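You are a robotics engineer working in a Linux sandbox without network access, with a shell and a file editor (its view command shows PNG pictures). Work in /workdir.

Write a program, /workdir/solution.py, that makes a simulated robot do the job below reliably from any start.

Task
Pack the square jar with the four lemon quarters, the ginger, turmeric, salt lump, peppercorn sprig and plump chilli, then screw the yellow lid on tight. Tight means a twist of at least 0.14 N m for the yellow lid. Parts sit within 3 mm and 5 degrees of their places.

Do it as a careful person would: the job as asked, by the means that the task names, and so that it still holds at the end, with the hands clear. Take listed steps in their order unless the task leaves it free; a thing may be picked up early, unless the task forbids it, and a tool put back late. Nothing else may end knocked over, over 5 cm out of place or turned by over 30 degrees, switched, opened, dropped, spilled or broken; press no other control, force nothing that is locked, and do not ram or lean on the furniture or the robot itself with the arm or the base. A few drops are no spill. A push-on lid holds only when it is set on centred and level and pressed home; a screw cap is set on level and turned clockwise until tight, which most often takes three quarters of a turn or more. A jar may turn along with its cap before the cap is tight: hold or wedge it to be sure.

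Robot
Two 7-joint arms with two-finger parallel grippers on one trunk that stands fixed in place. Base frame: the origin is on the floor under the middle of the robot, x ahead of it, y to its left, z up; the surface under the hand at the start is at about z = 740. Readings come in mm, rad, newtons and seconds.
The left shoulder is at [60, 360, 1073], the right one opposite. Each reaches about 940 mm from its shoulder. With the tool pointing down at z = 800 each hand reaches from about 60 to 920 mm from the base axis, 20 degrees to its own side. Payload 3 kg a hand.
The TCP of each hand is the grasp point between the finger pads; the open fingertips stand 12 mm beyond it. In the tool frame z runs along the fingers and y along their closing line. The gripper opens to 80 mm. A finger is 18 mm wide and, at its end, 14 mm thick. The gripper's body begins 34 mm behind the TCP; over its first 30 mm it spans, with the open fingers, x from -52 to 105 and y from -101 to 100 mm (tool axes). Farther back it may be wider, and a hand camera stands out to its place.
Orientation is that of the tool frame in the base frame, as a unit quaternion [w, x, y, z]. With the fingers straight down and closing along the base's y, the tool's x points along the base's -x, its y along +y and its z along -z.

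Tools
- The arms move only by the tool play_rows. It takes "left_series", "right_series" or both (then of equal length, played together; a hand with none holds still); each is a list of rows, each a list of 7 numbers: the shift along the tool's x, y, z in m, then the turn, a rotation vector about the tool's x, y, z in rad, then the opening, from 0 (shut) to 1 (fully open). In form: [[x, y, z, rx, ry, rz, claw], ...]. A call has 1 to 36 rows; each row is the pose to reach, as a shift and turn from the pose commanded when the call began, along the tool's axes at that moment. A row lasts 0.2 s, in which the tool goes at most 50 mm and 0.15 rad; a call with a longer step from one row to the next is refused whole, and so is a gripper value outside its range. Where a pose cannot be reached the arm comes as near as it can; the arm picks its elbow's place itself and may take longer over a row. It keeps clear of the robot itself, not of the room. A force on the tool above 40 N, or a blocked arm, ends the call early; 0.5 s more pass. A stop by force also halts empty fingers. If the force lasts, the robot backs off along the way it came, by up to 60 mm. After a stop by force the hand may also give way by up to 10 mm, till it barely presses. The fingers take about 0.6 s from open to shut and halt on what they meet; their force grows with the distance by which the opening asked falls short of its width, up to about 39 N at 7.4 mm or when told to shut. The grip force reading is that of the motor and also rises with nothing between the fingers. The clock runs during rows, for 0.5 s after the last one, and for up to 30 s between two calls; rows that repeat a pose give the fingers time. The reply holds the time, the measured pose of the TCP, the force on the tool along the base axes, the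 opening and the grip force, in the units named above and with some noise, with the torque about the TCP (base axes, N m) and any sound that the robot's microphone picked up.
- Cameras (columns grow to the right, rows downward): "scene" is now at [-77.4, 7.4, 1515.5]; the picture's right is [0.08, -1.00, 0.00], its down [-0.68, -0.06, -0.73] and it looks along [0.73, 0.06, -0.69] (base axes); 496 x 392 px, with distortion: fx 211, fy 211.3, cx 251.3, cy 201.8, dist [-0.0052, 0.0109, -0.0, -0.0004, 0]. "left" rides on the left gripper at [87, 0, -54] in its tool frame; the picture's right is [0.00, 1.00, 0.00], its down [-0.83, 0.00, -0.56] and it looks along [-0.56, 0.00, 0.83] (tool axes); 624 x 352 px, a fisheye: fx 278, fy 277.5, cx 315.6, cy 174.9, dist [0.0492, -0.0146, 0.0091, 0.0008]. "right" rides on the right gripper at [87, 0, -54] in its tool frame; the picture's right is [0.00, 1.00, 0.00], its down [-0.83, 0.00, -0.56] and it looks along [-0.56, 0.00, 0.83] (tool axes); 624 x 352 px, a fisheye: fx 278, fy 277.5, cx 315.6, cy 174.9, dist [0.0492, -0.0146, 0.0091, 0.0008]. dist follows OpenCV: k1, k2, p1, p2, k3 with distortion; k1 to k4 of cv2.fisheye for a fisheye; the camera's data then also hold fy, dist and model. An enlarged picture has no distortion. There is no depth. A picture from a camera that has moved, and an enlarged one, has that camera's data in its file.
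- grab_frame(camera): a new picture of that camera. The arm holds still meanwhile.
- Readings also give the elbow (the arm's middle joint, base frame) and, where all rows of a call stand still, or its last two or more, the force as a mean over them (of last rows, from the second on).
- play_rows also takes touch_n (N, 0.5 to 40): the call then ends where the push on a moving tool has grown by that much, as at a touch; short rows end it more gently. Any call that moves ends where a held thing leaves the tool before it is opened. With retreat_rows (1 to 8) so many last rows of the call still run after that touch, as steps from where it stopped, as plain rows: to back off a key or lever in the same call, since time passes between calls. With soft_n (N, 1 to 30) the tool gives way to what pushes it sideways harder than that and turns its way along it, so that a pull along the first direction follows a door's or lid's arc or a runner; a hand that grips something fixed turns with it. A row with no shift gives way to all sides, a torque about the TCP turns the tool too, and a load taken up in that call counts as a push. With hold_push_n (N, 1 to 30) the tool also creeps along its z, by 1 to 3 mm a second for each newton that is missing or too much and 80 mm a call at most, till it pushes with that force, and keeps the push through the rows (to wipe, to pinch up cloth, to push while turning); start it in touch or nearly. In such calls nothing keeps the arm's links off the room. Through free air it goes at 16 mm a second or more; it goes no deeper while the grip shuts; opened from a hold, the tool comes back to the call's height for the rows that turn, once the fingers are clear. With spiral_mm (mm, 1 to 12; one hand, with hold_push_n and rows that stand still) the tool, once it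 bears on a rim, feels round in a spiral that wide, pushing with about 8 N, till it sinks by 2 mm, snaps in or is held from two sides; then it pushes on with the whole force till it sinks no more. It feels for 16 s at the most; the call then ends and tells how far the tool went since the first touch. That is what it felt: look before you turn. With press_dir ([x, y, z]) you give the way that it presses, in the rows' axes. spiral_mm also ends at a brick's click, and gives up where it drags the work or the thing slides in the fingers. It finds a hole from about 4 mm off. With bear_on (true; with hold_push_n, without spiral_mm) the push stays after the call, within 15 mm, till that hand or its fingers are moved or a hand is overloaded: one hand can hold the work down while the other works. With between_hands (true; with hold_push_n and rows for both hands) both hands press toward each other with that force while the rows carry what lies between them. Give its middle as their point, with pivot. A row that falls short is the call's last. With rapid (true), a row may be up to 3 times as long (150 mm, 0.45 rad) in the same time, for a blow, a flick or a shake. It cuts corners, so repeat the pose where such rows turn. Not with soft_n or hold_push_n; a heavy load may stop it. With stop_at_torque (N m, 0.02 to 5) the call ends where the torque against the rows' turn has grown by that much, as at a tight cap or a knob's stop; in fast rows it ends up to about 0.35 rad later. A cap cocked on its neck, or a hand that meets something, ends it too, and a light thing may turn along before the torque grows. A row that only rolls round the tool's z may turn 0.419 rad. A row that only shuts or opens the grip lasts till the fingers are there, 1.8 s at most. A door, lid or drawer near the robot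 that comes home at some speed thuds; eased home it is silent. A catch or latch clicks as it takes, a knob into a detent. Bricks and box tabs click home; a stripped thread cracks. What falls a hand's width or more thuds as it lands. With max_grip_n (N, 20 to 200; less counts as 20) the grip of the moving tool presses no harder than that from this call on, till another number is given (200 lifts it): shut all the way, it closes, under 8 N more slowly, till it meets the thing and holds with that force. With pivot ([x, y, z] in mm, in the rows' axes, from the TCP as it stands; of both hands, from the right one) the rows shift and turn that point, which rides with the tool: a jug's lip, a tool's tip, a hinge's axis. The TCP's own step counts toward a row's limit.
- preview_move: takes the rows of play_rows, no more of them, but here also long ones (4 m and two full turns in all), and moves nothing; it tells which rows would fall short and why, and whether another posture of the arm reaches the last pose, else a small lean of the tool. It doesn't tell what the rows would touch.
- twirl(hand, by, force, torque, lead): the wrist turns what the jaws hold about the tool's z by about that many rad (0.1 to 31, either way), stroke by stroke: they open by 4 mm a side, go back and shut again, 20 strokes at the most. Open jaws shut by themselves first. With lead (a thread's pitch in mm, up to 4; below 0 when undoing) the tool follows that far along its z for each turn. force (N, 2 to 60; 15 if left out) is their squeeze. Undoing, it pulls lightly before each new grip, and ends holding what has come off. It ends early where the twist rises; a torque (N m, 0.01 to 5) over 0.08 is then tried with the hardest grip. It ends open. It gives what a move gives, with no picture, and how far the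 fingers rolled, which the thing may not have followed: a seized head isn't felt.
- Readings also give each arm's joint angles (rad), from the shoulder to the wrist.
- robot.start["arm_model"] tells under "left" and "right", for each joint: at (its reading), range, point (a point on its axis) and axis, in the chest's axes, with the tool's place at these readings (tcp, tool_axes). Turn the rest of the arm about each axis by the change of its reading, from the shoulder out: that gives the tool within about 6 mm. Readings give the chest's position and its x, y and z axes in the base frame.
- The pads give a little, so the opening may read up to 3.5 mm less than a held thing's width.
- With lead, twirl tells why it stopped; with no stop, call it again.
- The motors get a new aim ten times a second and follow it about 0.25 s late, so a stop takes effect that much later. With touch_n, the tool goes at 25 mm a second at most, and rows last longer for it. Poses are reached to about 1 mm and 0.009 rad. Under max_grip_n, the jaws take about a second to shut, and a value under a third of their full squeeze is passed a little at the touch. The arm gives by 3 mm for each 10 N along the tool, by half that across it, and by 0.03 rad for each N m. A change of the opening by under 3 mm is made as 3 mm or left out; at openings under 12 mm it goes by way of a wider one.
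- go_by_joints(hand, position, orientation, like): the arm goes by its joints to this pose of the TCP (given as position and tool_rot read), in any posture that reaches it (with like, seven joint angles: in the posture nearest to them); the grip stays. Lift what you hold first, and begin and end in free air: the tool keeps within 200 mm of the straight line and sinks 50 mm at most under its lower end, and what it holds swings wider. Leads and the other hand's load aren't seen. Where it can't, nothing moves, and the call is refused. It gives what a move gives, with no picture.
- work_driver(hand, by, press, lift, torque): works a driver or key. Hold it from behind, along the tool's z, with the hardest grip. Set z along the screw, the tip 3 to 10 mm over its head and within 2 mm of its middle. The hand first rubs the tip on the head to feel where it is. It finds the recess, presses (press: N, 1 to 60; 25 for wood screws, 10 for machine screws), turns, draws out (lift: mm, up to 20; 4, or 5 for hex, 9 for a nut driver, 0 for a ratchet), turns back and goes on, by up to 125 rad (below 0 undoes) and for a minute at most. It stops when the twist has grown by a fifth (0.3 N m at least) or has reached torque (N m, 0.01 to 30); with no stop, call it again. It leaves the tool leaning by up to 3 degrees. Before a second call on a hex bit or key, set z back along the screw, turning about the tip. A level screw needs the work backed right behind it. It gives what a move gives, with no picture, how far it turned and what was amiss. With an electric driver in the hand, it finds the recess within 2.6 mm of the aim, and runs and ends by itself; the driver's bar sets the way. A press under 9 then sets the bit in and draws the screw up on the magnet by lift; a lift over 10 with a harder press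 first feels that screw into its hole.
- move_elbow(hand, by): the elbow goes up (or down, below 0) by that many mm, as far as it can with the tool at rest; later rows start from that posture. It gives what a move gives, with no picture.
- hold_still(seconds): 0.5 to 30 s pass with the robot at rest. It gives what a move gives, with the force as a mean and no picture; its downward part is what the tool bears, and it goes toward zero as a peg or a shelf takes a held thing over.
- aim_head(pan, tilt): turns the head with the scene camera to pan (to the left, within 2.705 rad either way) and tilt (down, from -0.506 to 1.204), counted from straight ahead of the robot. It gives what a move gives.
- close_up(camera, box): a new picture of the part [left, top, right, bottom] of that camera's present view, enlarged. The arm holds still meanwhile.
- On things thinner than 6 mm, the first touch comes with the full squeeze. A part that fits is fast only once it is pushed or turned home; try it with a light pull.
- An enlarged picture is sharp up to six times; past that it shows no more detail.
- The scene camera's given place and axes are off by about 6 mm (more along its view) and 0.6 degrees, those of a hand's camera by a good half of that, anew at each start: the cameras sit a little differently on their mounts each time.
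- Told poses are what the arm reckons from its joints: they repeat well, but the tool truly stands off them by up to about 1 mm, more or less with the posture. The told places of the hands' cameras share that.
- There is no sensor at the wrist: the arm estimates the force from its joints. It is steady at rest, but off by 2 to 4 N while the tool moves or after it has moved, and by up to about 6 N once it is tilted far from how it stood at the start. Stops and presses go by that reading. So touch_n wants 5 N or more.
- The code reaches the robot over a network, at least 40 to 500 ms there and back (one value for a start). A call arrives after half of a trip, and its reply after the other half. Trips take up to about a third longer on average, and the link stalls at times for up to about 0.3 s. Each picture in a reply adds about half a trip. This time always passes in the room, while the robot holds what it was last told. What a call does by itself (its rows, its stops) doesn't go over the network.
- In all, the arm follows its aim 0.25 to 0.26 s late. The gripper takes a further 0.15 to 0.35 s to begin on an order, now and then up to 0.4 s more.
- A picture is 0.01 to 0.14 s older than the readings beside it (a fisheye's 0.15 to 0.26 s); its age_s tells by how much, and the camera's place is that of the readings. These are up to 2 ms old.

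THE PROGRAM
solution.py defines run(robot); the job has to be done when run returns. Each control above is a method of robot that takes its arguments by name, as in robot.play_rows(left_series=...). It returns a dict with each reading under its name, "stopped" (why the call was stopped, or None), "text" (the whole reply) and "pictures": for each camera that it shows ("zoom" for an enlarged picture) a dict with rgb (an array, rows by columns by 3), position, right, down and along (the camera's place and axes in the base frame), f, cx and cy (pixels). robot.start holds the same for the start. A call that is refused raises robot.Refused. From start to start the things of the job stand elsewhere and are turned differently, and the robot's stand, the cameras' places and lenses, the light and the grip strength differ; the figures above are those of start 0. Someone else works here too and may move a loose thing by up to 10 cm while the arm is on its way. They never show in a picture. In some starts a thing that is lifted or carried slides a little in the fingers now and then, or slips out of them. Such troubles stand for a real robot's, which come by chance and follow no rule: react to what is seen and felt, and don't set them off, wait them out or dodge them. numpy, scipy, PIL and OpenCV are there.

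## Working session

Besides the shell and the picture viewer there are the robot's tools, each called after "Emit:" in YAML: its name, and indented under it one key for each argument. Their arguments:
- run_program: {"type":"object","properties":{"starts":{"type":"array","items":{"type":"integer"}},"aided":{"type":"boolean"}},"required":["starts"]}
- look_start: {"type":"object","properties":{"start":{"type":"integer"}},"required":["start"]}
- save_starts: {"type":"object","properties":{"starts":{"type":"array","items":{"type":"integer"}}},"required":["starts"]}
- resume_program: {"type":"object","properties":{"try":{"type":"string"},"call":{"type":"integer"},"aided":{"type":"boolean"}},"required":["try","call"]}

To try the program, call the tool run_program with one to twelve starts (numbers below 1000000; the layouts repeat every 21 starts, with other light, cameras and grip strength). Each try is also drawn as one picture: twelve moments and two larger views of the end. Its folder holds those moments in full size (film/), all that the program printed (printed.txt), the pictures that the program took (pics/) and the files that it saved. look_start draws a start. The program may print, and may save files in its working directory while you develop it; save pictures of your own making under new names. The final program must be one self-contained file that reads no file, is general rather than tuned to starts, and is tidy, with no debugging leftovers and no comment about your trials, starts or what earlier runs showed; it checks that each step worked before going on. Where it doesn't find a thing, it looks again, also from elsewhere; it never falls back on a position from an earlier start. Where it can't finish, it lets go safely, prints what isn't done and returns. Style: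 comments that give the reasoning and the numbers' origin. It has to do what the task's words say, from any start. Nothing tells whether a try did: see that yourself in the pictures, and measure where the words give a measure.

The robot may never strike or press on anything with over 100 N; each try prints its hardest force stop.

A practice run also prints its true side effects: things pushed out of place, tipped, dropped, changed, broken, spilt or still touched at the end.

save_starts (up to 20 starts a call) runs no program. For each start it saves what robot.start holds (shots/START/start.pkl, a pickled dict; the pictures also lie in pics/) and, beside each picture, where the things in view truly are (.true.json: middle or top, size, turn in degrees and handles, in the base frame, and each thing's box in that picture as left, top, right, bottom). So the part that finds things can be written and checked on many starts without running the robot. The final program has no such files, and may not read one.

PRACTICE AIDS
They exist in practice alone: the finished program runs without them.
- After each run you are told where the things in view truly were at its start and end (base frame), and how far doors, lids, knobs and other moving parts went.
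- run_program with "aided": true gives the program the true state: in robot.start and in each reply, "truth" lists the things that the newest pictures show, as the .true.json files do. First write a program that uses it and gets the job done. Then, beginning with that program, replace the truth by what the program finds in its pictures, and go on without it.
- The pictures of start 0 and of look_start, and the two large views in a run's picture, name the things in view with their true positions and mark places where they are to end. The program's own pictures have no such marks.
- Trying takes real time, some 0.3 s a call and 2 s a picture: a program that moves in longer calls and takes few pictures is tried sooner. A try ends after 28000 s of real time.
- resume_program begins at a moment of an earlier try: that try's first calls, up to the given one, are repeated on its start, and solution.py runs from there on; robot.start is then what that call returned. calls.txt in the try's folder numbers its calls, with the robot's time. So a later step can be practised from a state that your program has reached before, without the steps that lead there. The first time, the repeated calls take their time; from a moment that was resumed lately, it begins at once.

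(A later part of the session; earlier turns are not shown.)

```bash
cd /workdir && cat src/d_job.py
```

```text
# ---------------------------------------------------------------- moving

@dataclass
class Load:
    """What a hand holds, and how it was gripped."""
    thing: Thing
    pose: Pose
    aim: np.ndarray      # in the tool's frame, the point that has to meet the mouth's middle
    lean: float          # the lean at which it lies as it lay on the table


class Hand:
    """One arm and its camera. Each move is checked against the pose read afterwards."""

    def __init__(self, job, name):
        self.job, self.name, self.arm = job, name, Arm(name, job.reading)
        self.opening, self.station = 80.0, None
        self.mount, self.tilt = None, np.zeros(3)
        self.mount = find_mount(self.view(job.reading))

    def read(self, what):
        return np.array(self.job.reading[f"{self.name}_{what}"], float)

    @property
    def p(self):
        return self.read("position")

    @property
    def rot(self):
        return Rotation.from_quat(self.read("tool_rot"), scalar_first=True).as_matrix()

    @property
    def width(self):
        return float(self.read("gripper_width"))

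    @property
    def holds(self):
        """Empty fingers either bear no force or have shut on each other."""
        return self.read("gripper_force") > 2 and self.width > 4

    @property
    def loaded(self):
        return self.job.load is not None and self.job.load.pose.hand == self.name

    def view(self, reply):
        return View(reply["pictures"][self.name], self.p, self.rot, self.width, self.loaded, self.mount, self.tilt)

    def look(self):
        return self.view(self.job.call("grab_frame", camera=self.name))

    def play(self, steps, **limits):
        """Plays rows of shift (mm) and turn in the tool's frame; tells if they were stopped."""
        rows = [[*(np.array(step[:3]) / 1000).tolist(), *map(float, step[3:]), self.opening / 80] for step in steps]
        return bool(self.job.call("play_rows", **{f"{self.name}_series": rows}, **limits)["stopped"])

    def step_to(self, p, rot):
        return np.r_[self.rot.T @ (p - self.p), Rotation.from_matrix(self.rot.T @ rot).as_rotvec()]

    def slide(self, p, rot=None, step=30.0, **limits):
        """Goes straight to a pose; tells if a touch stopped it."""
        self.station = None
        whole = self.step_to(p, self.rot if rot is None else rot)
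        count = int(min(max(norm(whole[:3]) / step, norm(whole[3:]) / 0.12), 35)) + 1
        if self.play(np.linspace(0, whole, count + 1)[1:], **limits):
            return True
        if norm(p - self.p) > 6:
            raise Trouble(f"the {self.name} arm fell short")
        return False

    def lower(self, p, rot=None, early=0.0):
        """Goes slowly to a pose that should be free, or nearly so: a touch may end the
        move that much early. 8 N is twice the force's error."""
        start = self.p
        if not self.slide(p, rot, touch_n=8):
            return
        if norm(self.p - p) > early:
            self.slide(start, step=10)
            raise Trouble(f"the {self.name} hand touched something")
        self.slide(self.p + 1.5 * UP)

    def rise(self):
        if self.p[2] < TRANSIT - 5:
            self.slide(at(self.p[:2], TRANSIT))

    def travel(self, p, rot, like=None):
        """Goes by the joints, high over everything. The robot refuses some such moves
        with a load; rows then trace the same way."""
        self.rise()
        self.station = None
        q = self.arm.posture(p[None], rot[None])[0] if like is None else like[None]
        q = self.arm.solve(p[None], rot[None], q, 20)[0][0]
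        quat = Rotation.from_matrix(rot).as_quat(scalar_first=True)
        try:
            self.job.call("go_by_joints", hand=self.name, position=p.tolist(), orientation=quat.tolist(), like=q.tolist())
        except Trouble:
            start = self.read("joint angles")
            way = self.arm.forward(np.linspace(start, q, int(np.abs(q - start).max() / 0.6) + 2)[1:-1])
            for pose in [*zip(*way[:2]), (p, rot)]:
                if self.slide(*pose):
                    break
        if norm(self.step_to(p, rot) / [10, 10, 10, 0.1, 0.1, 0.1]) > 1:
            raise Trouble(f"the {self.name} arm did not arrive")

    def grip(self, opening, force=20):
        """20 N is the gentlest grip there is; 200 lifts the limit."""
        self.opening = float(np.clip(opening, 0, 80))
        self.play([np.zeros(6)], max_grip_n=force)

    def pinch(self):
        """Even the gentlest grip can crush the soft pieces. They are 14 to 15 mm thick
        and the squeeze grows by 4 N a mm, so asking for 11.5 holds them with about 12 N."""
        self.grip(11.5)
        if self.read("gripper_force") < 5:
            self.grip(8.5)       # caught by a thin end


# ---------------------------------------------------------------- the job

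# TCP, facing and lean of each hand where it waits, out of the other's way, where it
# sees the whole table from in front, and where it sees behind the jar.
STATIONS = {
    ("left", "wait"): ((480, 520, 1080), 125, -15), ("right", "wait"): ((480, -330, 1080), 225, -15),
    ("left", "front"): ((605, 270, 1100), 180, -5), ("right", "front"): ((605, -50, 1100), 180, -5),
    ("left", "over"): ((710, 270, 1040), 10, 20), ("right", "over"): ((710, -40, 1040), 0, 20),
}

# Within this turn the hand on the lid clears the camera of the hand that holds the jar.
STROKE = 80 * DEG


class Job:
    def __init__(self, robot):
        self.robot, self.reading, self.load = robot, robot.start, None
        self.hands = {name: Hand(self, name) for name in HANDS}
        self.arms = {name: hand.arm for name, hand in self.hands.items()}
        self.world = World()
        self.packed = dict.fromkeys(WANTED, 0)
        self.home = None         # where the jar stood before it was set aside
        self.turned, self.tight = 0.0, False
        self.target, self.setbacks = None, []

    def call(self, control, **arguments):
        try:
            reply = getattr(self.robot, control)(**arguments)
        except self.robot.Refused as refusal:
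            raise Trouble(f"{control} was refused: {refusal}") from None
        if "left_position" in reply:
            self.reading = reply
        return reply

    def send(self, name, station):
        hand = self.take(name) if station == "over" else self.hands[name]
        if hand.station != station:
            p, facing, lean = STATIONS[name, station]
            hand.travel(np.array(p, float), tool_axes(facing * DEG, lean * DEG))
            hand.station = station
        return hand

    def take(self, name):
        """The hand that works next, with the other one out of its way."""
        self.send(HANDS[name == "left"], "wait")
        return self.hands[name]

    def approach(self, pose):
        hand = self.take(pose.hand)
        hand.travel(pose.above, pose.rot, pose.q)
        return hand

    def look_from(self, station):
        """A view from each hand, first from the one that is over the table."""
        views = {}
        for name in sorted(HANDS, key=lambda name: self.hands[name].station == "wait"):
            hand = self.send(name, station)
            if not hand.loaded and hand.opening < 80:
                hand.grip(80)        # out of the picture's middle
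            views[name] = hand.look()
        return [views[name] for name in HANDS]

    def calibrate(self):
        """Measures each camera's tilt on the lid. If the cameras then disagree on the
        lid's place, it was moved meanwhile."""
        for _ in range(3):
            tilts, places = [], []
            for views in zip(self.look_from("over"), self.look_from("front")):
                lids = [find_lid(view, AREA, TABLE) for view in views]
                if all(lids):
                    tilts.append(find_tilt(views, [at(lid.xy, TABLE + LID_HEIGHT / 2) for lid in lids]))
                    places.append((lids[0].xy + lids[1].xy) / 2)
            if len(tilts) == 2 and norm(np.array(tilts)).max() < 1.5 * DEG and norm(places[0] - places[1]) < 6:
                self.hands["left"].tilt, self.hands["right"].tilt = tilts
                return

    def failures(self, thing):
        """How often something has gone wrong with this thing at this place."""
        return sum(old.name == thing.name and norm(old.xy - thing.xy) < 8 for old in self.setbacks)

    def survey(self):
        """Looks at the table from in front; also from behind if that leaves something
        unseen, if the jar is at a new place, and before the jar is closed."""
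        old, views = self.world, []
        for station in ("front", "over"):
            views += self.look_from(station)
            try:
                world = see_world(views, old)
            except Trouble:
                if station == "over":
                    raise
                continue
            world.pieces = [piece for piece in world.pieces
                            if self.failures(piece) < (5 if self.packed[piece.name] < WANTED[piece.name] else 2)]
            out = Counter(thing.name for thing in world.pieces + [self.load and self.load.thing] if thing)
            known = old.jar is not None and norm(world.jar.xy - old.jar.xy) < 10
            world.jar.angle = old.jar.angle if known else jar_angle(views, world.jar.xy)
            if known and (self.load or world.capped or world.lid and out) and all(
                    out[name] + self.packed[name] >= count for name, count in WANTED.items()):
                break
        self.world = world

    def confirm(self, view, thing):
        """Where a close view shows the thing. If it is missed a second time at a place
        where the survey has shown it again since, the survey is believed."""
        self.target = thing
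        seen = see_again(view, thing, self.world)
        if seen is None and not self.failures(thing):
            raise Trouble(f"the {thing.name} is no longer there")
        return seen or thing

    def check_load(self):
        if self.load and not self.hands[self.load.pose.hand].holds:
            name, self.load = self.load.thing.name, None
            raise Trouble(f"the {name} slipped out")

    def fetch(self, thing, pose):
        """Picks up a piece or the lid, after a last look from close by."""
        hand = self.approach(pose)
        hand.grip(pose.opening)
        hand.lower(pose.p + 70 * UP, pose.rot)
        seen = self.confirm(hand.look(), thing)
        p = at(seen.xy, pose.p[2])
        hand.slide(p + 30 * UP, pose.rot)
        # A board that was not seen is felt; after a miss, so is one that is not there.
        deeper = BOARD_THICK * (self.failures(thing) > 1)
        hand.lower(p - deeper * UP, pose.rot, early=deeper + BOARD_THICK + 1)
        floor = thing.floor + BOARD_THICK * round((hand.p[2] - p[2]) / BOARD_THICK)
        if thing.name == "lid":
            hand.grip(0, 200)
            aim = at(hand.p[:2], floor)
        else:
            hand.pinch()
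            # Most of the way from the middle to the end that will hang down.
            aim = at(hand.p[:2] + heading(pose.facing) * (thing.length - thing.width) / 3, floor + 8)
        if not (hand.holds and 0.5 * thing.width < hand.width < thing.width + 12):
            raise Trouble(f"the fingers missed the {thing.name}")
        self.load = Load(thing, pose, hand.rot.T @ (aim - hand.p), pose.lean)
        hand.rise()
        self.check_load()

    def put_back(self):
        """Lays the load down where it came from."""
        pose = self.load.pose
        hand = self.approach(pose)
        hand.slide(pose.p, pose.rot, touch_n=6)
        self.load = None
        hand.grip(pose.opening)
        hand.rise()

    def drop_in(self):
        """Lets the piece go end first into the jar."""
        jar = self.world.jar
        poses = mouth_poses(self.arms[self.load.pose.hand], self.world, self.load)
        if not poses:
            return self.put_back()
        pose = poses[self.failures(jar) % len(poses)]
        hand = self.take(pose.hand)
        # Less leant, the camera sees into the mouth; drawn back, the arm still reaches.
        hand.travel(pose.above + at(50 * heading(pose.facing), 0), tool_axes(pose.facing, -25 * DEG), pose.q)
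        self.check_load()
        p = pose.p + at(self.confirm(hand.look(), jar).xy - jar.xy, 0)
        hand.slide(p + 35 * UP, pose.rot)
        hand.lower(p, pose.rot)
        self.check_load()
        self.packed[self.load.thing.name] += 1
        self.load = None
        hand.grip(hand.width + 16)
        hand.rise()

    def move_jar(self, spot):
        """Carries the jar by its neck, only just clear of what is on the way."""
        world = self.world
        poses = [pose for arm in self.arms.values() for pose in neck_grips(arm, world, spot)]
        if not poses:
            raise Trouble("no hand can move the jar")
        pose = min(poses, key=lambda pose: pose.cost)
        hand = self.approach(pose)
        hand.grip(pose.opening)
        p = at(self.confirm(hand.look(), world.jar).xy, pose.p[2])
        hand.slide(p + 35 * UP, pose.rot)
        hand.lower(p, pose.rot)
        hand.grip(0, 200)
        if self.home is None:
            self.home = world.jar.xy
        lift = path_height(world, spot) - TABLE + 6
        for goal, step in ((p + lift * UP, 5), (at(spot, p[2] + lift), 15)):
            if not hand.holds:
                raise Trouble("the jar is not in the fingers")
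            hand.slide(goal, step=step)
        hand.lower(at(spot, p[2] - 1), early=np.inf)
        hand.grip(pose.opening)
        hand.rise()
        world.jar.xy = spot

    def set_lid(self):
        """Sets the lid on the neck, level even if it has slid in the fingers."""
        world, load, hand = self.world, self.load, self.hands["left"]
        aim, lean = find_held_lid(hand.look(), load.aim, load.lean)
        if norm(aim - load.aim) > 4.5 or abs(lean - load.lean) > 4 * DEG:    # more than the fit's error
            load.aim, load.lean = aim, lean
        poses = lid_on_poses(hand.arm, world, load)
        if not poses:
            return self.put_back()
        pose = poses[0]
        self.approach(pose)
        self.check_load()
        p = pose.p + at(self.confirm(hand.look(), world.jar).xy - world.jar.xy, 0)
        hand.slide(p + 40 * UP, pose.rot)
        hand.lower(p + 16 * UP, pose.rot)
        self.seat(hand, p, pose.rot)
        self.load = None
        hand.grip(pose.opening)
        hand.rise()

    def seat(self, hand, p, rot):
        """Lowers the lid till it rests on the thread, as it should with the TCP at p. It
        has 2 mm of play; farther off it lands on the rim, 9 higher, and is felt into place."""
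        if not hand.slide(p - 6 * UP, rot, step=1.0, touch_n=6):
            raise Trouble("the lid found no neck to rest on")
        if hand.p[2] > p[2] + 3.5:
            hand.play([np.zeros(6)] * 5, hold_push_n=8, spiral_mm=7, press_dir=(-UP @ rot).tolist())
        self.turned = 0.0

    def stroke(self, hand):
        """Grips the lid and turns it, 10 degrees a second so that a stop comes in time.
        Tells how far it went before it came up firm, or None. 0.35 N m is twice the
        error of the torque that is read, and well over the 0.14 that is asked."""
        hand.grip(0)
        if abs(hand.width - 2 * LID_RADIUS) > 4:
            raise Trouble("the fingers missed the lid")
        idle = hand.read("ft_torque")[2]
        for angle in np.arange(10, STROKE / DEG + 1, 10) * DEG:
            stopped = hand.play([[0, 0, 0, 0, 0, min(i, 5) * 2 * DEG] for i in range(1, 8)], stop_at_torque=0.45)
            self.turned += 10 * DEG
            if stopped or hand.read("ft_torque")[2] - idle > 0.35:
                return angle
        return None

    def screw(self):
        """One hand holds the jar; the other turns the lid till it comes up firm, and
        does so at once again with a fresh grip."""
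        world, hand = self.world, self.hands["left"]
        holds = holding_poses(self.arms["right"], world, world.jar.xy)
        if not holds:
            raise Trouble("the jar cannot be held where it stands")
        hold, holder = holds[0], self.approach(holds[0])
        before = hold.p + at(self.confirm(holder.look(), world.jar).xy - world.jar.xy, 0)
        holder.lower(before, hold.rot)
        try:
            holder.lower(before + at(BACK_OFF * heading(hold.facing), 0), hold.rot)
            holder.grip(0, 200)
            if not 2 * JAR_HALF - 5 < holder.width < 2 * JAR_CORNER:
                raise Trouble("the fingers missed the jar")
            start = tool_axes(hold.facing + STROKE / 2)
            hand.travel(at(world.jar.xy, TRANSIT), start)
            hand.grip(74)
            p = at(self.confirm(hand.look(), world.jar).xy, RIM + 4)
            hand.lower(p, start)
            was_firm = False
            while not self.tight and self.turned < 4 * np.pi:
                firm = self.stroke(hand)
                self.tight, was_firm = was_firm and firm is not None and firm < 25 * DEG, firm is not None
                hand.grip(74)
                hand.slide(p, start)
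        finally:
            hand.grip(80)
            self.send("left", "wait")
            holder.grip(80)
            holder.slide(before, hold.rot, step=10)
            holder.rise()

    def step(self):
        """Looks, and does whatever comes next; tells when nothing is left."""
        self.target = None
        self.survey()
        self.check_load()
        world = self.world
        if self.tight:
            if self.home is None or norm(world.jar.xy - self.home) < 25:
                return True
            self.move_jar(self.home)
        elif world.capped:
            self.screw()
        elif self.load is None:
            things = sorted(world.pieces, key=lambda piece: (self.failures(piece) > 1, list(WANTED).index(piece.name), piece.xy[0]))
            things += [world.lid] if world.lid else []
            if not things:
                raise Trouble("the lid is not in sight")
            self.target = things[0]
            pose, spot = choose_step(self.arms, world, things, cramped=False)
            if pose is None and spot is None:
                pose, spot = choose_step(self.arms, world, things, cramped=True)
            if pose:
                self.fetch(things[0], pose)
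            elif spot is not None:
                self.move_jar(spot)
            else:
                raise Trouble(f"no grip reaches the {things[0].name}")
        if self.load:
            self.set_lid() if self.load.thing.name == "lid" else self.drop_in()
        return False

    def recover(self):
        for hand in self.hands.values():
            if not hand.loaded and hand.opening < hand.width + 10:
                hand.grip(hand.width + 16)
            hand.rise()

    def work(self):
        self.calibrate()
        for _ in range(30):
            try:
                if self.step():
                    break
            except Trouble as trouble:
                print("Trying again:", trouble)
                self.setbacks += [self.target] if self.target else []
                self.recover()
        for name in HANDS:
            self.send(name, "wait")


def run(robot):
    Job(robot).work()
```

```bash
cd /workdir && cat src/b_vision.py
```

```text
# ---------------------------------------------------------------- seeing

# Each surface's colour is a streak from pale to deep in (log red/green, log green/blue),
# taken relative to the table's, as measured on pictures in many lights.
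COLOURS = {
    "pale": ((-0.02, 0.0), (0.06, 0.02)),            # table and white board
    "wood": ((0.26, 0.06), (0.38, 0.23)),            # the floor too
    "lemon": ((0.11, 0.27), (0.22, 1.6)),
    "ginger": ((0.21, 0.26), (0.26, 0.35)),
    "turmeric": ((0.46, 0.45), (0.55, 0.75)),
    "salt": ((0.12, -0.03), (0.19, -0.01)),
    "peppercorn": ((-0.02, 0.27), (-0.12, 0.75)),
    "chilli": ((0.65, -0.03), (1.5, 0.22)),
    "lid": ((0.31, 0.6), (0.40, 1.4)),
}


class View:
    """A picture from a hand's camera, to be read at points in space."""

    def __init__(self, picture, tcp, tool, opening, loaded=False, mount=None, tilt=(0, 0, 0)):
        self.picture, self.tcp, self.tool, self.opening, self.loaded = picture, tcp, tool, opening, loaded
        tilt = Rotation.from_rotvec(tool @ tilt)
        self.axes = tilt.apply([picture[key] for key in ("right", "down", "along")])
        self.position = picture["position"] if mount is None else tcp + tilt.apply(tool @ mount)
        # In logarithms a shadow shifts all three colours alike; 12 keeps the grain down.
        self.logs = np.log(picture["rgb"].astype(np.float32) + 12)
        self.grey = self.logs.mean(-1)

    def project(self, points):
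        x, y, z = np.moveaxis((points - self.position) @ self.axes.T, -1, 0)
        camera, radius = self.picture, np.hypot(x, y) + 1e-9
        angle = np.arctan2(radius, z)
        scale = angle * np.polyval([*camera["dist"][::-1], 1], angle ** 2) / radius
        return np.stack([camera["cx"] + camera["f"] * x * scale, camera["cy"] + camera["fy"] * y * scale], -1)

    def sample(self, points, image):
        pixels = np.moveaxis(self.project(points), -1, 0)[::-1]
        layers = np.moveaxis(np.atleast_3d(image), -1, 0)
        values = np.stack([ndimage.map_coordinates(layer, pixels, order=1, mode="nearest") for layer in layers], -1)
        return values if image.ndim == 3 else values[..., 0]

    def shows(self, points):
        """Whether the points are in the lens's circle and not behind the fingers or their load."""
        pixels, size = self.project(points), np.array(self.grey.shape[::-1])
        inside = ((pixels > 0) & (pixels < size - 1)).all(-1) & (norm(pixels - size / 2) < 0.49 * size[0])
        eye, ray = (self.position - self.tcp) @ self.tool, (points - self.position) @ self.tool
        ray /= np.maximum(-ray[..., :1], 1e-3)
        if self.loaded:
            return inside & (eye[2] + (eye[0] - 32) * ray[..., 2] > 18)
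        between = np.abs(eye[1] + (eye[0] + 9) * ray[..., 1]) < self.opening / 2 - 1
        return inside & (between | (eye[2] + (eye[0] - 9) * ray[..., 2] > 12))

    def crosses(self, points, xy, radius, top):
        """Whether the lines of sight to the points run through a cylinder on the table."""
        slant = (points - self.position)[..., :2] / (self.position[2] - points[..., 2:])
        offset, ray = xy - self.position[:2] - slant * (self.position[2] - top), slant * (top - TABLE)
        along = np.clip((offset * ray).sum(-1) / ((ray ** 2).sum(-1) + 1e-9), 0, 1)
        return norm(offset - along[..., None] * ray) < radius

    @cached_property
    def tints(self):
        """The two colour ratios and the brightness, against the table's. The table is
        the greener half of what is bright but not overexposed."""
        tints = np.dstack([-np.diff(self.logs), self.grey])
        points = at(grid(AREA, 8), TABLE)
        points = points[self.shows(points)]
        peak = self.sample(points, self.logs.max(-1))
        sound = peak < max(np.log(260), np.percentile(peak, 30) + 1e-3)
        seen = self.sample(points[sound & (peak > np.percentile(peak[sound], 90) - 0.5)], tints)
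        return tints - np.median(seen[seen[:, 0] <= np.median(seen[:, 0])], 0)

    @cached_property
    def kinds(self):
        """For each pixel, the number of the nearest of COLOURS."""
        gaps = []
        for pale, deep in np.array(list(COLOURS.values())):
            offset, streak = self.tints[..., :2] - pale, deep - pale
            gaps.append(norm(offset - np.clip(offset @ streak / (streak @ streak), 0, 1)[..., None] * streak))
        return np.argmin(gaps, 0)

    @cached_property
    def yellow(self):
        """0 on table and wood, 1 on the lid in light or shade, and in between at its edge."""
        return np.clip(self.tints[..., 1] / 0.25 - 1, 0, 1)

    def mask(self, *names):
        return np.isin(self.kinds, [list(COLOURS).index(name) for name in names]).astype(np.float32)


def grid(box, step):
    return np.stack(np.meshgrid(np.arange(*box[:2], step), np.arange(*box[2:], step), indexing="ij"), -1)


def around(xy, half):
    return xy[0] - half, xy[0] + half, xy[1] - half, xy[1] + half


def polish(score, start, size):
    """The maximum of a score near the start, and its value."""
    simplex = start + np.vstack([np.zeros(len(start)), np.diag(np.broadcast_to(size, len(start)))])
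    found = optimize.minimize(lambda x: -score(x), start, method="Nelder-Mead",
                              options={"initial_simplex": simplex, "xatol": 0.02, "fatol": 1.0})
    return found.x, -found.fun


# The line along which a black pad meets its grey finger, from the pad's face (tool frame).
PAD = np.array([[8.7, 9.0, 9.5], [8.7, 9.0, -5.0], [-9.3, 9.0, -5.0]])


def find_mount(view):
    """Where a camera sits in the tool's frame, from where it sees its own fingers."""
    edge = np.vstack([np.linspace(a, b, 21)[2:-2] for a, b in zip(PAD, PAD[1:])]) + [0, view.opening / 2, 0]
    edge = np.vstack([edge, edge * [1, -1, 1]])
    outward = np.sign(edge) * [0, 1, 0]

    def contrast(shifts, reach):
        finger, pad = (view.sample(view.tcp + (edge - shifts[..., None, :] + side * outward) @ view.tool.T, view.grey)
                       for side in (reach, -reach))
        return np.minimum(finger - pad, 1.2).mean(-1)

    shifts = np.stack(combinations(*[np.arange(-14, 14.1)] * 3), -1)
    shift, _ = polish(lambda shift: contrast(shift, 0.4), shifts[contrast(shifts, 0.9).argmax()], 0.4)
    return view.tool.T @ (view.position - view.tcp) + shift


def find_tilt(views, points):
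    """How a camera is tilted about the TCP (tool frame), from the places that two views
    from opposite sides give for one point: the right tilt makes them agree."""
    axes = views[0].axes[:2] @ views[0].tool

    def gap(tilt):
        rays = [Rotation.from_rotvec(view.tool @ (tilt @ axes)).apply(p - view.tcp) for view, p in zip(views, points)]
        a, b = (view.tcp + ray * (p[2] - view.tcp[2]) / ray[2] for view, ray, p in zip(views, rays, points))
        return (a - b)[:2]

    return optimize.least_squares(gap, np.zeros(2)).x @ axes


def lid_score(view, middle, axes, reach):
    """How well a lid's outline shows, its lower edge being round `middle`. Its wall is
    always yellow; its top may mirror the room, so at the far edge any step counts."""
    eye = ((view.position - middle) @ axes)[..., None, :2]
    toward, half = azimuth(eye), np.arccos(LID_RADIUS / np.maximum(norm(eye), LID_RADIUS))
    fan = np.linspace(-1, 1, 20)

    def step(image, angles, height, tilt):
        outward = heading(toward + angles)
        inner, outer = (view.sample(middle[..., None, :] + at((LID_RADIUS + side) * outward, height + side * tilt) @ axes.T, image)
                        for side in (-reach, reach))
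        return inner - outer

    near = step(view.yellow, fan * half, 0, -1)
    sides = step(view.yellow, np.sign(fan) * half, np.abs(fan) * LID_HEIGHT, 0)
    far = np.tanh(norm(step(view.logs, np.pi + fan * (np.pi - half), LID_HEIGHT, 1)) / 0.6)
    return (near + sides / 2 + far).mean(-1) / 2.5


def find_lid(view, box, floor):
    """The lid, if it rests at that height: a yellow disc of the right size."""
    cells = grid(box, 2)
    points = at(cells, floor + LID_HEIGHT / 2)
    radius = norm(grid((-40, 41, -40, 41), 2))
    disc = (radius < 26) / (radius < 26).sum() - (radius > 36) / (radius > 36).sum()
    fit = cv2.filter2D(view.sample(points, view.yellow) * view.shows(points), -1, disc, borderType=cv2.BORDER_CONSTANT)
    xy = cells[np.unravel_index(fit.argmax(), fit.shape)]
    for reach in (3, 1):
        xy, score = polish(lambda xy: lid_score(view, at(xy, floor), np.eye(3), reach), xy, reach)
    if fit.max() > 0.5 and score > 0.45:
        return Thing("lid", xy, floor, 0, 2 * LID_RADIUS, 2 * LID_RADIUS, doubt=1 - score)
    return None


def find_held_lid(view, aim, lean):
    """The lid in the fingers, where it can slide along the pads and tip about their
    line: the middle of its lower edge (tool frame), and the lean that holds it level."""
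    def score(slide, tip, reach):
        middle = view.tcp + (aim + np.insert(slide, 1, 0, -1)) @ view.tool.T
        return lid_score(view, middle, view.tool @ tool_axes(0, lean + tip * DEG).T, reach)

    slides = grid((-16, 17, -12, 13), 2.0).reshape(-1, 2)
    tip = max(range(-30, 31, 3), key=lambda tip: score(slides, tip, 1.2).max())
    found, _ = polish(lambda x: score(x[:2], x[2], 0.4), np.r_[slides[score(slides, tip, 1.2).argmax()], tip], 1.5)
    return aim + [found[0], 0, found[1]], lean + found[2] * DEG


def rim_score(view, xy, reach):
    """How well the jar's neck shows at these places, from three arcs: the near rim is
    dark against the mouth, so is the foot of the far wall, and the far rim is the
    last edge before the plain table. The radii are those that fit its pictures best."""
    toward = azimuth(view.position[:2] - xy)[..., None]

    def arc(middle, half, radius, z, sides=(-reach, reach)):
        outward = heading(toward + (middle + np.linspace(-half, half, 15)) * DEG)
        return np.diff([view.sample(at(xy[..., None, :] + (radius + side) * outward, z), view.grey) for side in sides], axis=0)

    near = np.tanh(-arc(0, 75, 22.7, RIM)[0] / 0.4)
    wall = np.tanh(-arc(180, 55, 21.3, RIM - 12)[0] / 0.6)
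    far = np.tanh(np.abs(arc(180, 105, 25.4, RIM, (-reach, reach, reach + 2, reach + 4))) / 0.3)
    return (near + wall / 2 + far[0] - far[1:].mean(0)).mean(-1) / 2.5 * view.shows(at(xy, RIM))


def find_jar(views, known):
    """The open jar. Its neck scores 0.4 to 0.8 and other edges up to 0.4, so unless it
    shows well near where it was, the whole table is searched."""
    def score(xy, reach):
        return np.mean([rim_score(view, xy, reach) for view in views], 0)

    for box in [around(known.xy, 30), AREA] if known else [AREA]:
        places = grid(box, 3).reshape(-1, 2)
        starts = places[np.argsort(-score(places, 2))[:5]]
        xy, value = max((polish(lambda xy: score(xy, 1.2), xy, 1.5) for xy in starts), key=lambda found: found[1])
        if value > 0.5:
            break
    return Thing("jar", xy, doubt=1 - value) if value > 0.35 else None


def jar_angle(views, xy):
    """The direction of the jar's sides. Its floor, 13 mm up, shows as a dark square
    with round corners, of which each view gives the sides toward it."""
    normals = np.repeat(np.arange(0, 360, 90), 12) + np.tile([0] * 9 + [22.5, 45, 67.5], 4)
    side = np.vstack([np.c_[np.full(9, 13), np.linspace(-13, 13, 9)], np.full((3, 2), 13)])
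    core = np.vstack([side @ turn2(quarter * np.pi / 2).T for quarter in range(4)])
    middles = grid(around(xy, 5), 1.0).reshape(-1, 1, 2)

    def contrast(view, angle):
        outward, toward = heading(normals * DEG + angle), view.position[:2] - xy
        weights = np.clip(3 * (outward @ toward / norm(toward) - 0.1), 0, 1)
        inner, outer = (view.sample(at(middles + core @ turn2(angle).T + radius * outward, TABLE + 13), view.grey)
                        for radius in (10.8, 13.2))
        return np.average(np.tanh((outer - inner) / 0.6), 1, weights).max()

    return max(np.arange(0, 90, 3) * DEG, key=lambda angle: sum(contrast(view, angle) for view in views))


def find_boards(views, known):
    """The dark and the white board, each by the step in shade along its outline.
    The white one is only a sixth brighter than the table."""
    cells = grid(AREA, 2)
    points = at(cells, TABLE + BOARD_THICK)
    weights = np.array([view.shows(points) for view in views]) + 1e-9
    wood = np.average([view.sample(points, view.mask("wood")) for view in views], 0, weights)
    white = np.average([view.sample(points, view.mask("pale", "salt") * view.tints[..., 2]) for view in views], 0, weights)
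    along = np.linspace(-0.85, 0.85, 8)
    edge = np.vstack([np.c_[np.full(8, side), along][:, ::order] for side in (-1, 1) for order in (-1, 1)])
    outward = np.where(np.abs(edge) == 1, edge, 0)
    boards = []
    for name, shade in (("dark board", wood / 0.5), ("white board", white / 0.08)):
        def contrast(xy, angle, reach):
            inner, outer = ((xy[..., None, :] + (edge * BOARD_HALF + side * outward) @ turn2(angle).T - cells[0, 0]) / 2
                            for side in (-reach, reach))
            inner, outer = (ndimage.map_coordinates(shade, np.moveaxis(p, -1, 0), order=1, mode="nearest") for p in (inner, outer))
            return np.tanh(inner - outer).mean(-1) - (World(boards=boards).board_gap(xy) < BOARD_HALF[1] - 5)

        starts = [(b.xy, b.angle) for b in known if b.name == name and contrast(b.xy, b.angle, 5) > 0.5]
        if not starts:
            places = cells[40:-40:4, 40:-40:4].reshape(-1, 2)
            starts = [(places[contrast(places, angle, 7).argmax()], angle) for angle in np.arange(0, 180, 5) * DEG]
        xy, angle = max(starts, key=lambda start: contrast(*start, 7))
        found, score = polish(lambda x: contrast(x[:2], x[2] * DEG, 3), np.r_[xy, angle / DEG], 3)
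        if score > 0.5:
            boards.append(Thing(name, found[:2], TABLE, found[2] * DEG, doubt=1 - score))
    return boards


def blobs(share):
    """The patches where the share is over a half, without slivers under 7 mm."""
    mask = (ndimage.gaussian_filter(share, 2) > 0.5).astype(np.uint8)
    labels, count = ndimage.label(cv2.morphologyEx(mask, cv2.MORPH_OPEN, cv2.getStructuringElement(cv2.MORPH_ELLIPSE, (7, 7))))
    return [labels == label for label in range(1, count + 1)]


def find_pieces(view, box, world):
    """The pieces in the box; doubtful where seen at a slant or partly hidden."""
    cells = grid(box, 1.0)
    points = at(cells, TABLE + BOARD_THICK + 8)
    slants = (cells - view.position[:2]) / (view.position[2] - points[..., 2:])
    clear = view.shows(points) & ~view.crosses(points, world.jar.xy, JAR_CORNER + 2, RIM + 8)
    clear &= (cells + (BOARD_THICK + 8) * slants > TABLE_CORNER).all(-1)    # the floor has their colours too
    if world.lid:
        clear &= ~view.crosses(points, world.lid.xy, LID_RADIUS + 3, world.lid.floor + LID_HEIGHT)
    shares = {name: view.sample(points, view.mask(name)) * clear for name in COLOURS}
    shares["lemon"] += shares["lid"]
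    # Shade and glare tint the pale surfaces, so there a piece must differ from its
    # surroundings as well. On wood, whose sheen is as pink, salt must be brighter.
    tints = np.clip(view.sample(points, view.tints) * 80 + 128, 0, 255).astype(np.uint8)
    apart = (tints - cv2.medianBlur(tints, 51).astype(np.float32)) / 80
    dark = World(boards=[b for b in world.boards if b.name == "dark board"]).board_gap(cells + 8 * slants) < -4
    salt = np.where(dark, (shares["salt"] + shares["pale"] + shares["wood"]) * (apart[..., 2] > 0.25),
                    shares["salt"] * (apart[..., 0] > 0.05))
    shares = {name: share * (dark | (norm(apart[..., :2]) > 0.2)) for name, share in shares.items()} | {"salt": salt}
    found = []
    for blob in blobs(shares["salt"]) + blobs(sum(shares[name] for name in WANTED if name != "salt")):
        # The sprig is all edge, and on wood its edges blur to the colour of lemon or ginger.
        name = max(WANTED, key=lambda name: shares[name][blob].sum() * (3 if name == "peppercorn" else 1))
        length, width = SIZES[name]
        fill = blob.sum() / (length * width)
        if not 0.3 < fill < 2.2 or blob[[0, -1]].any() or blob[:, [0, -1]].any():
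            continue
        # Seen at a slant, a piece seems stretched that way, and farther off if it lies lower.
        xy, slant = cells[blob].mean(0), slants[blob].mean(0)
        floor = float(world.floor(xy + 8 * slant))
        axis = np.linalg.eigh(np.cov(cells[blob].T) - 12 * np.outer(slant, slant))[1][:, 1]
        hidden = (ndimage.binary_dilation(blob, iterations=3) & ~clear).any()
        found.append(Thing(name, xy + slant * (TABLE + BOARD_THICK - floor), floor, azimuth(axis), length, width,
                           doubt=norm(slant) + 2 * hidden + 4 * abs(np.log(fill)) ** 2))
    return found


def surest(things):
    return min(filter(None, things), key=lambda thing: thing.doubt, default=None)


def see_world(views, old):
    """All that the views show. Of the old world it keeps only the jar's turn."""
    world = World(boards=find_boards(views, old.boards))
    lid = surest(find_lid(view, AREA, floor) for view in views for floor in (TABLE, CAPPED))
    world.capped = lid is not None and lid.floor == CAPPED
    if lid and not world.capped:
        world.lid = surest(find_lid(view, around(lid.xy, 60), float(world.floor(lid.xy))) for view in views)
    world.jar = Thing("jar", lid.xy) if world.capped else find_jar(views, old.jar)
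    if world.jar is None:
        raise Trouble("the jar is not in sight")
    for piece in sorted((p for view in views for p in find_pieces(view, AREA, world)), key=lambda p: p.doubt):
        if all(norm(piece.xy - other.xy) > (22 if piece.name == other.name else 12) for other in world.pieces):
            world.pieces.append(piece)
    return world


def see_again(view, thing, world):
    """The thing in a close view, if it is within 8 mm of where it was seen before."""
    if thing.name in WANTED:
        found = [piece for piece in find_pieces(view, around(thing.xy, 45), world) if piece.name == thing.name]
    elif thing.name == "lid" or world.capped:
        found = [find_lid(view, around(thing.xy, 60), CAPPED if world.capped else thing.floor)]
    else:
        found = [find_jar([view], thing)]
    return surest(seen for seen in found if seen and norm(seen.xy - thing.xy) < 8)
```

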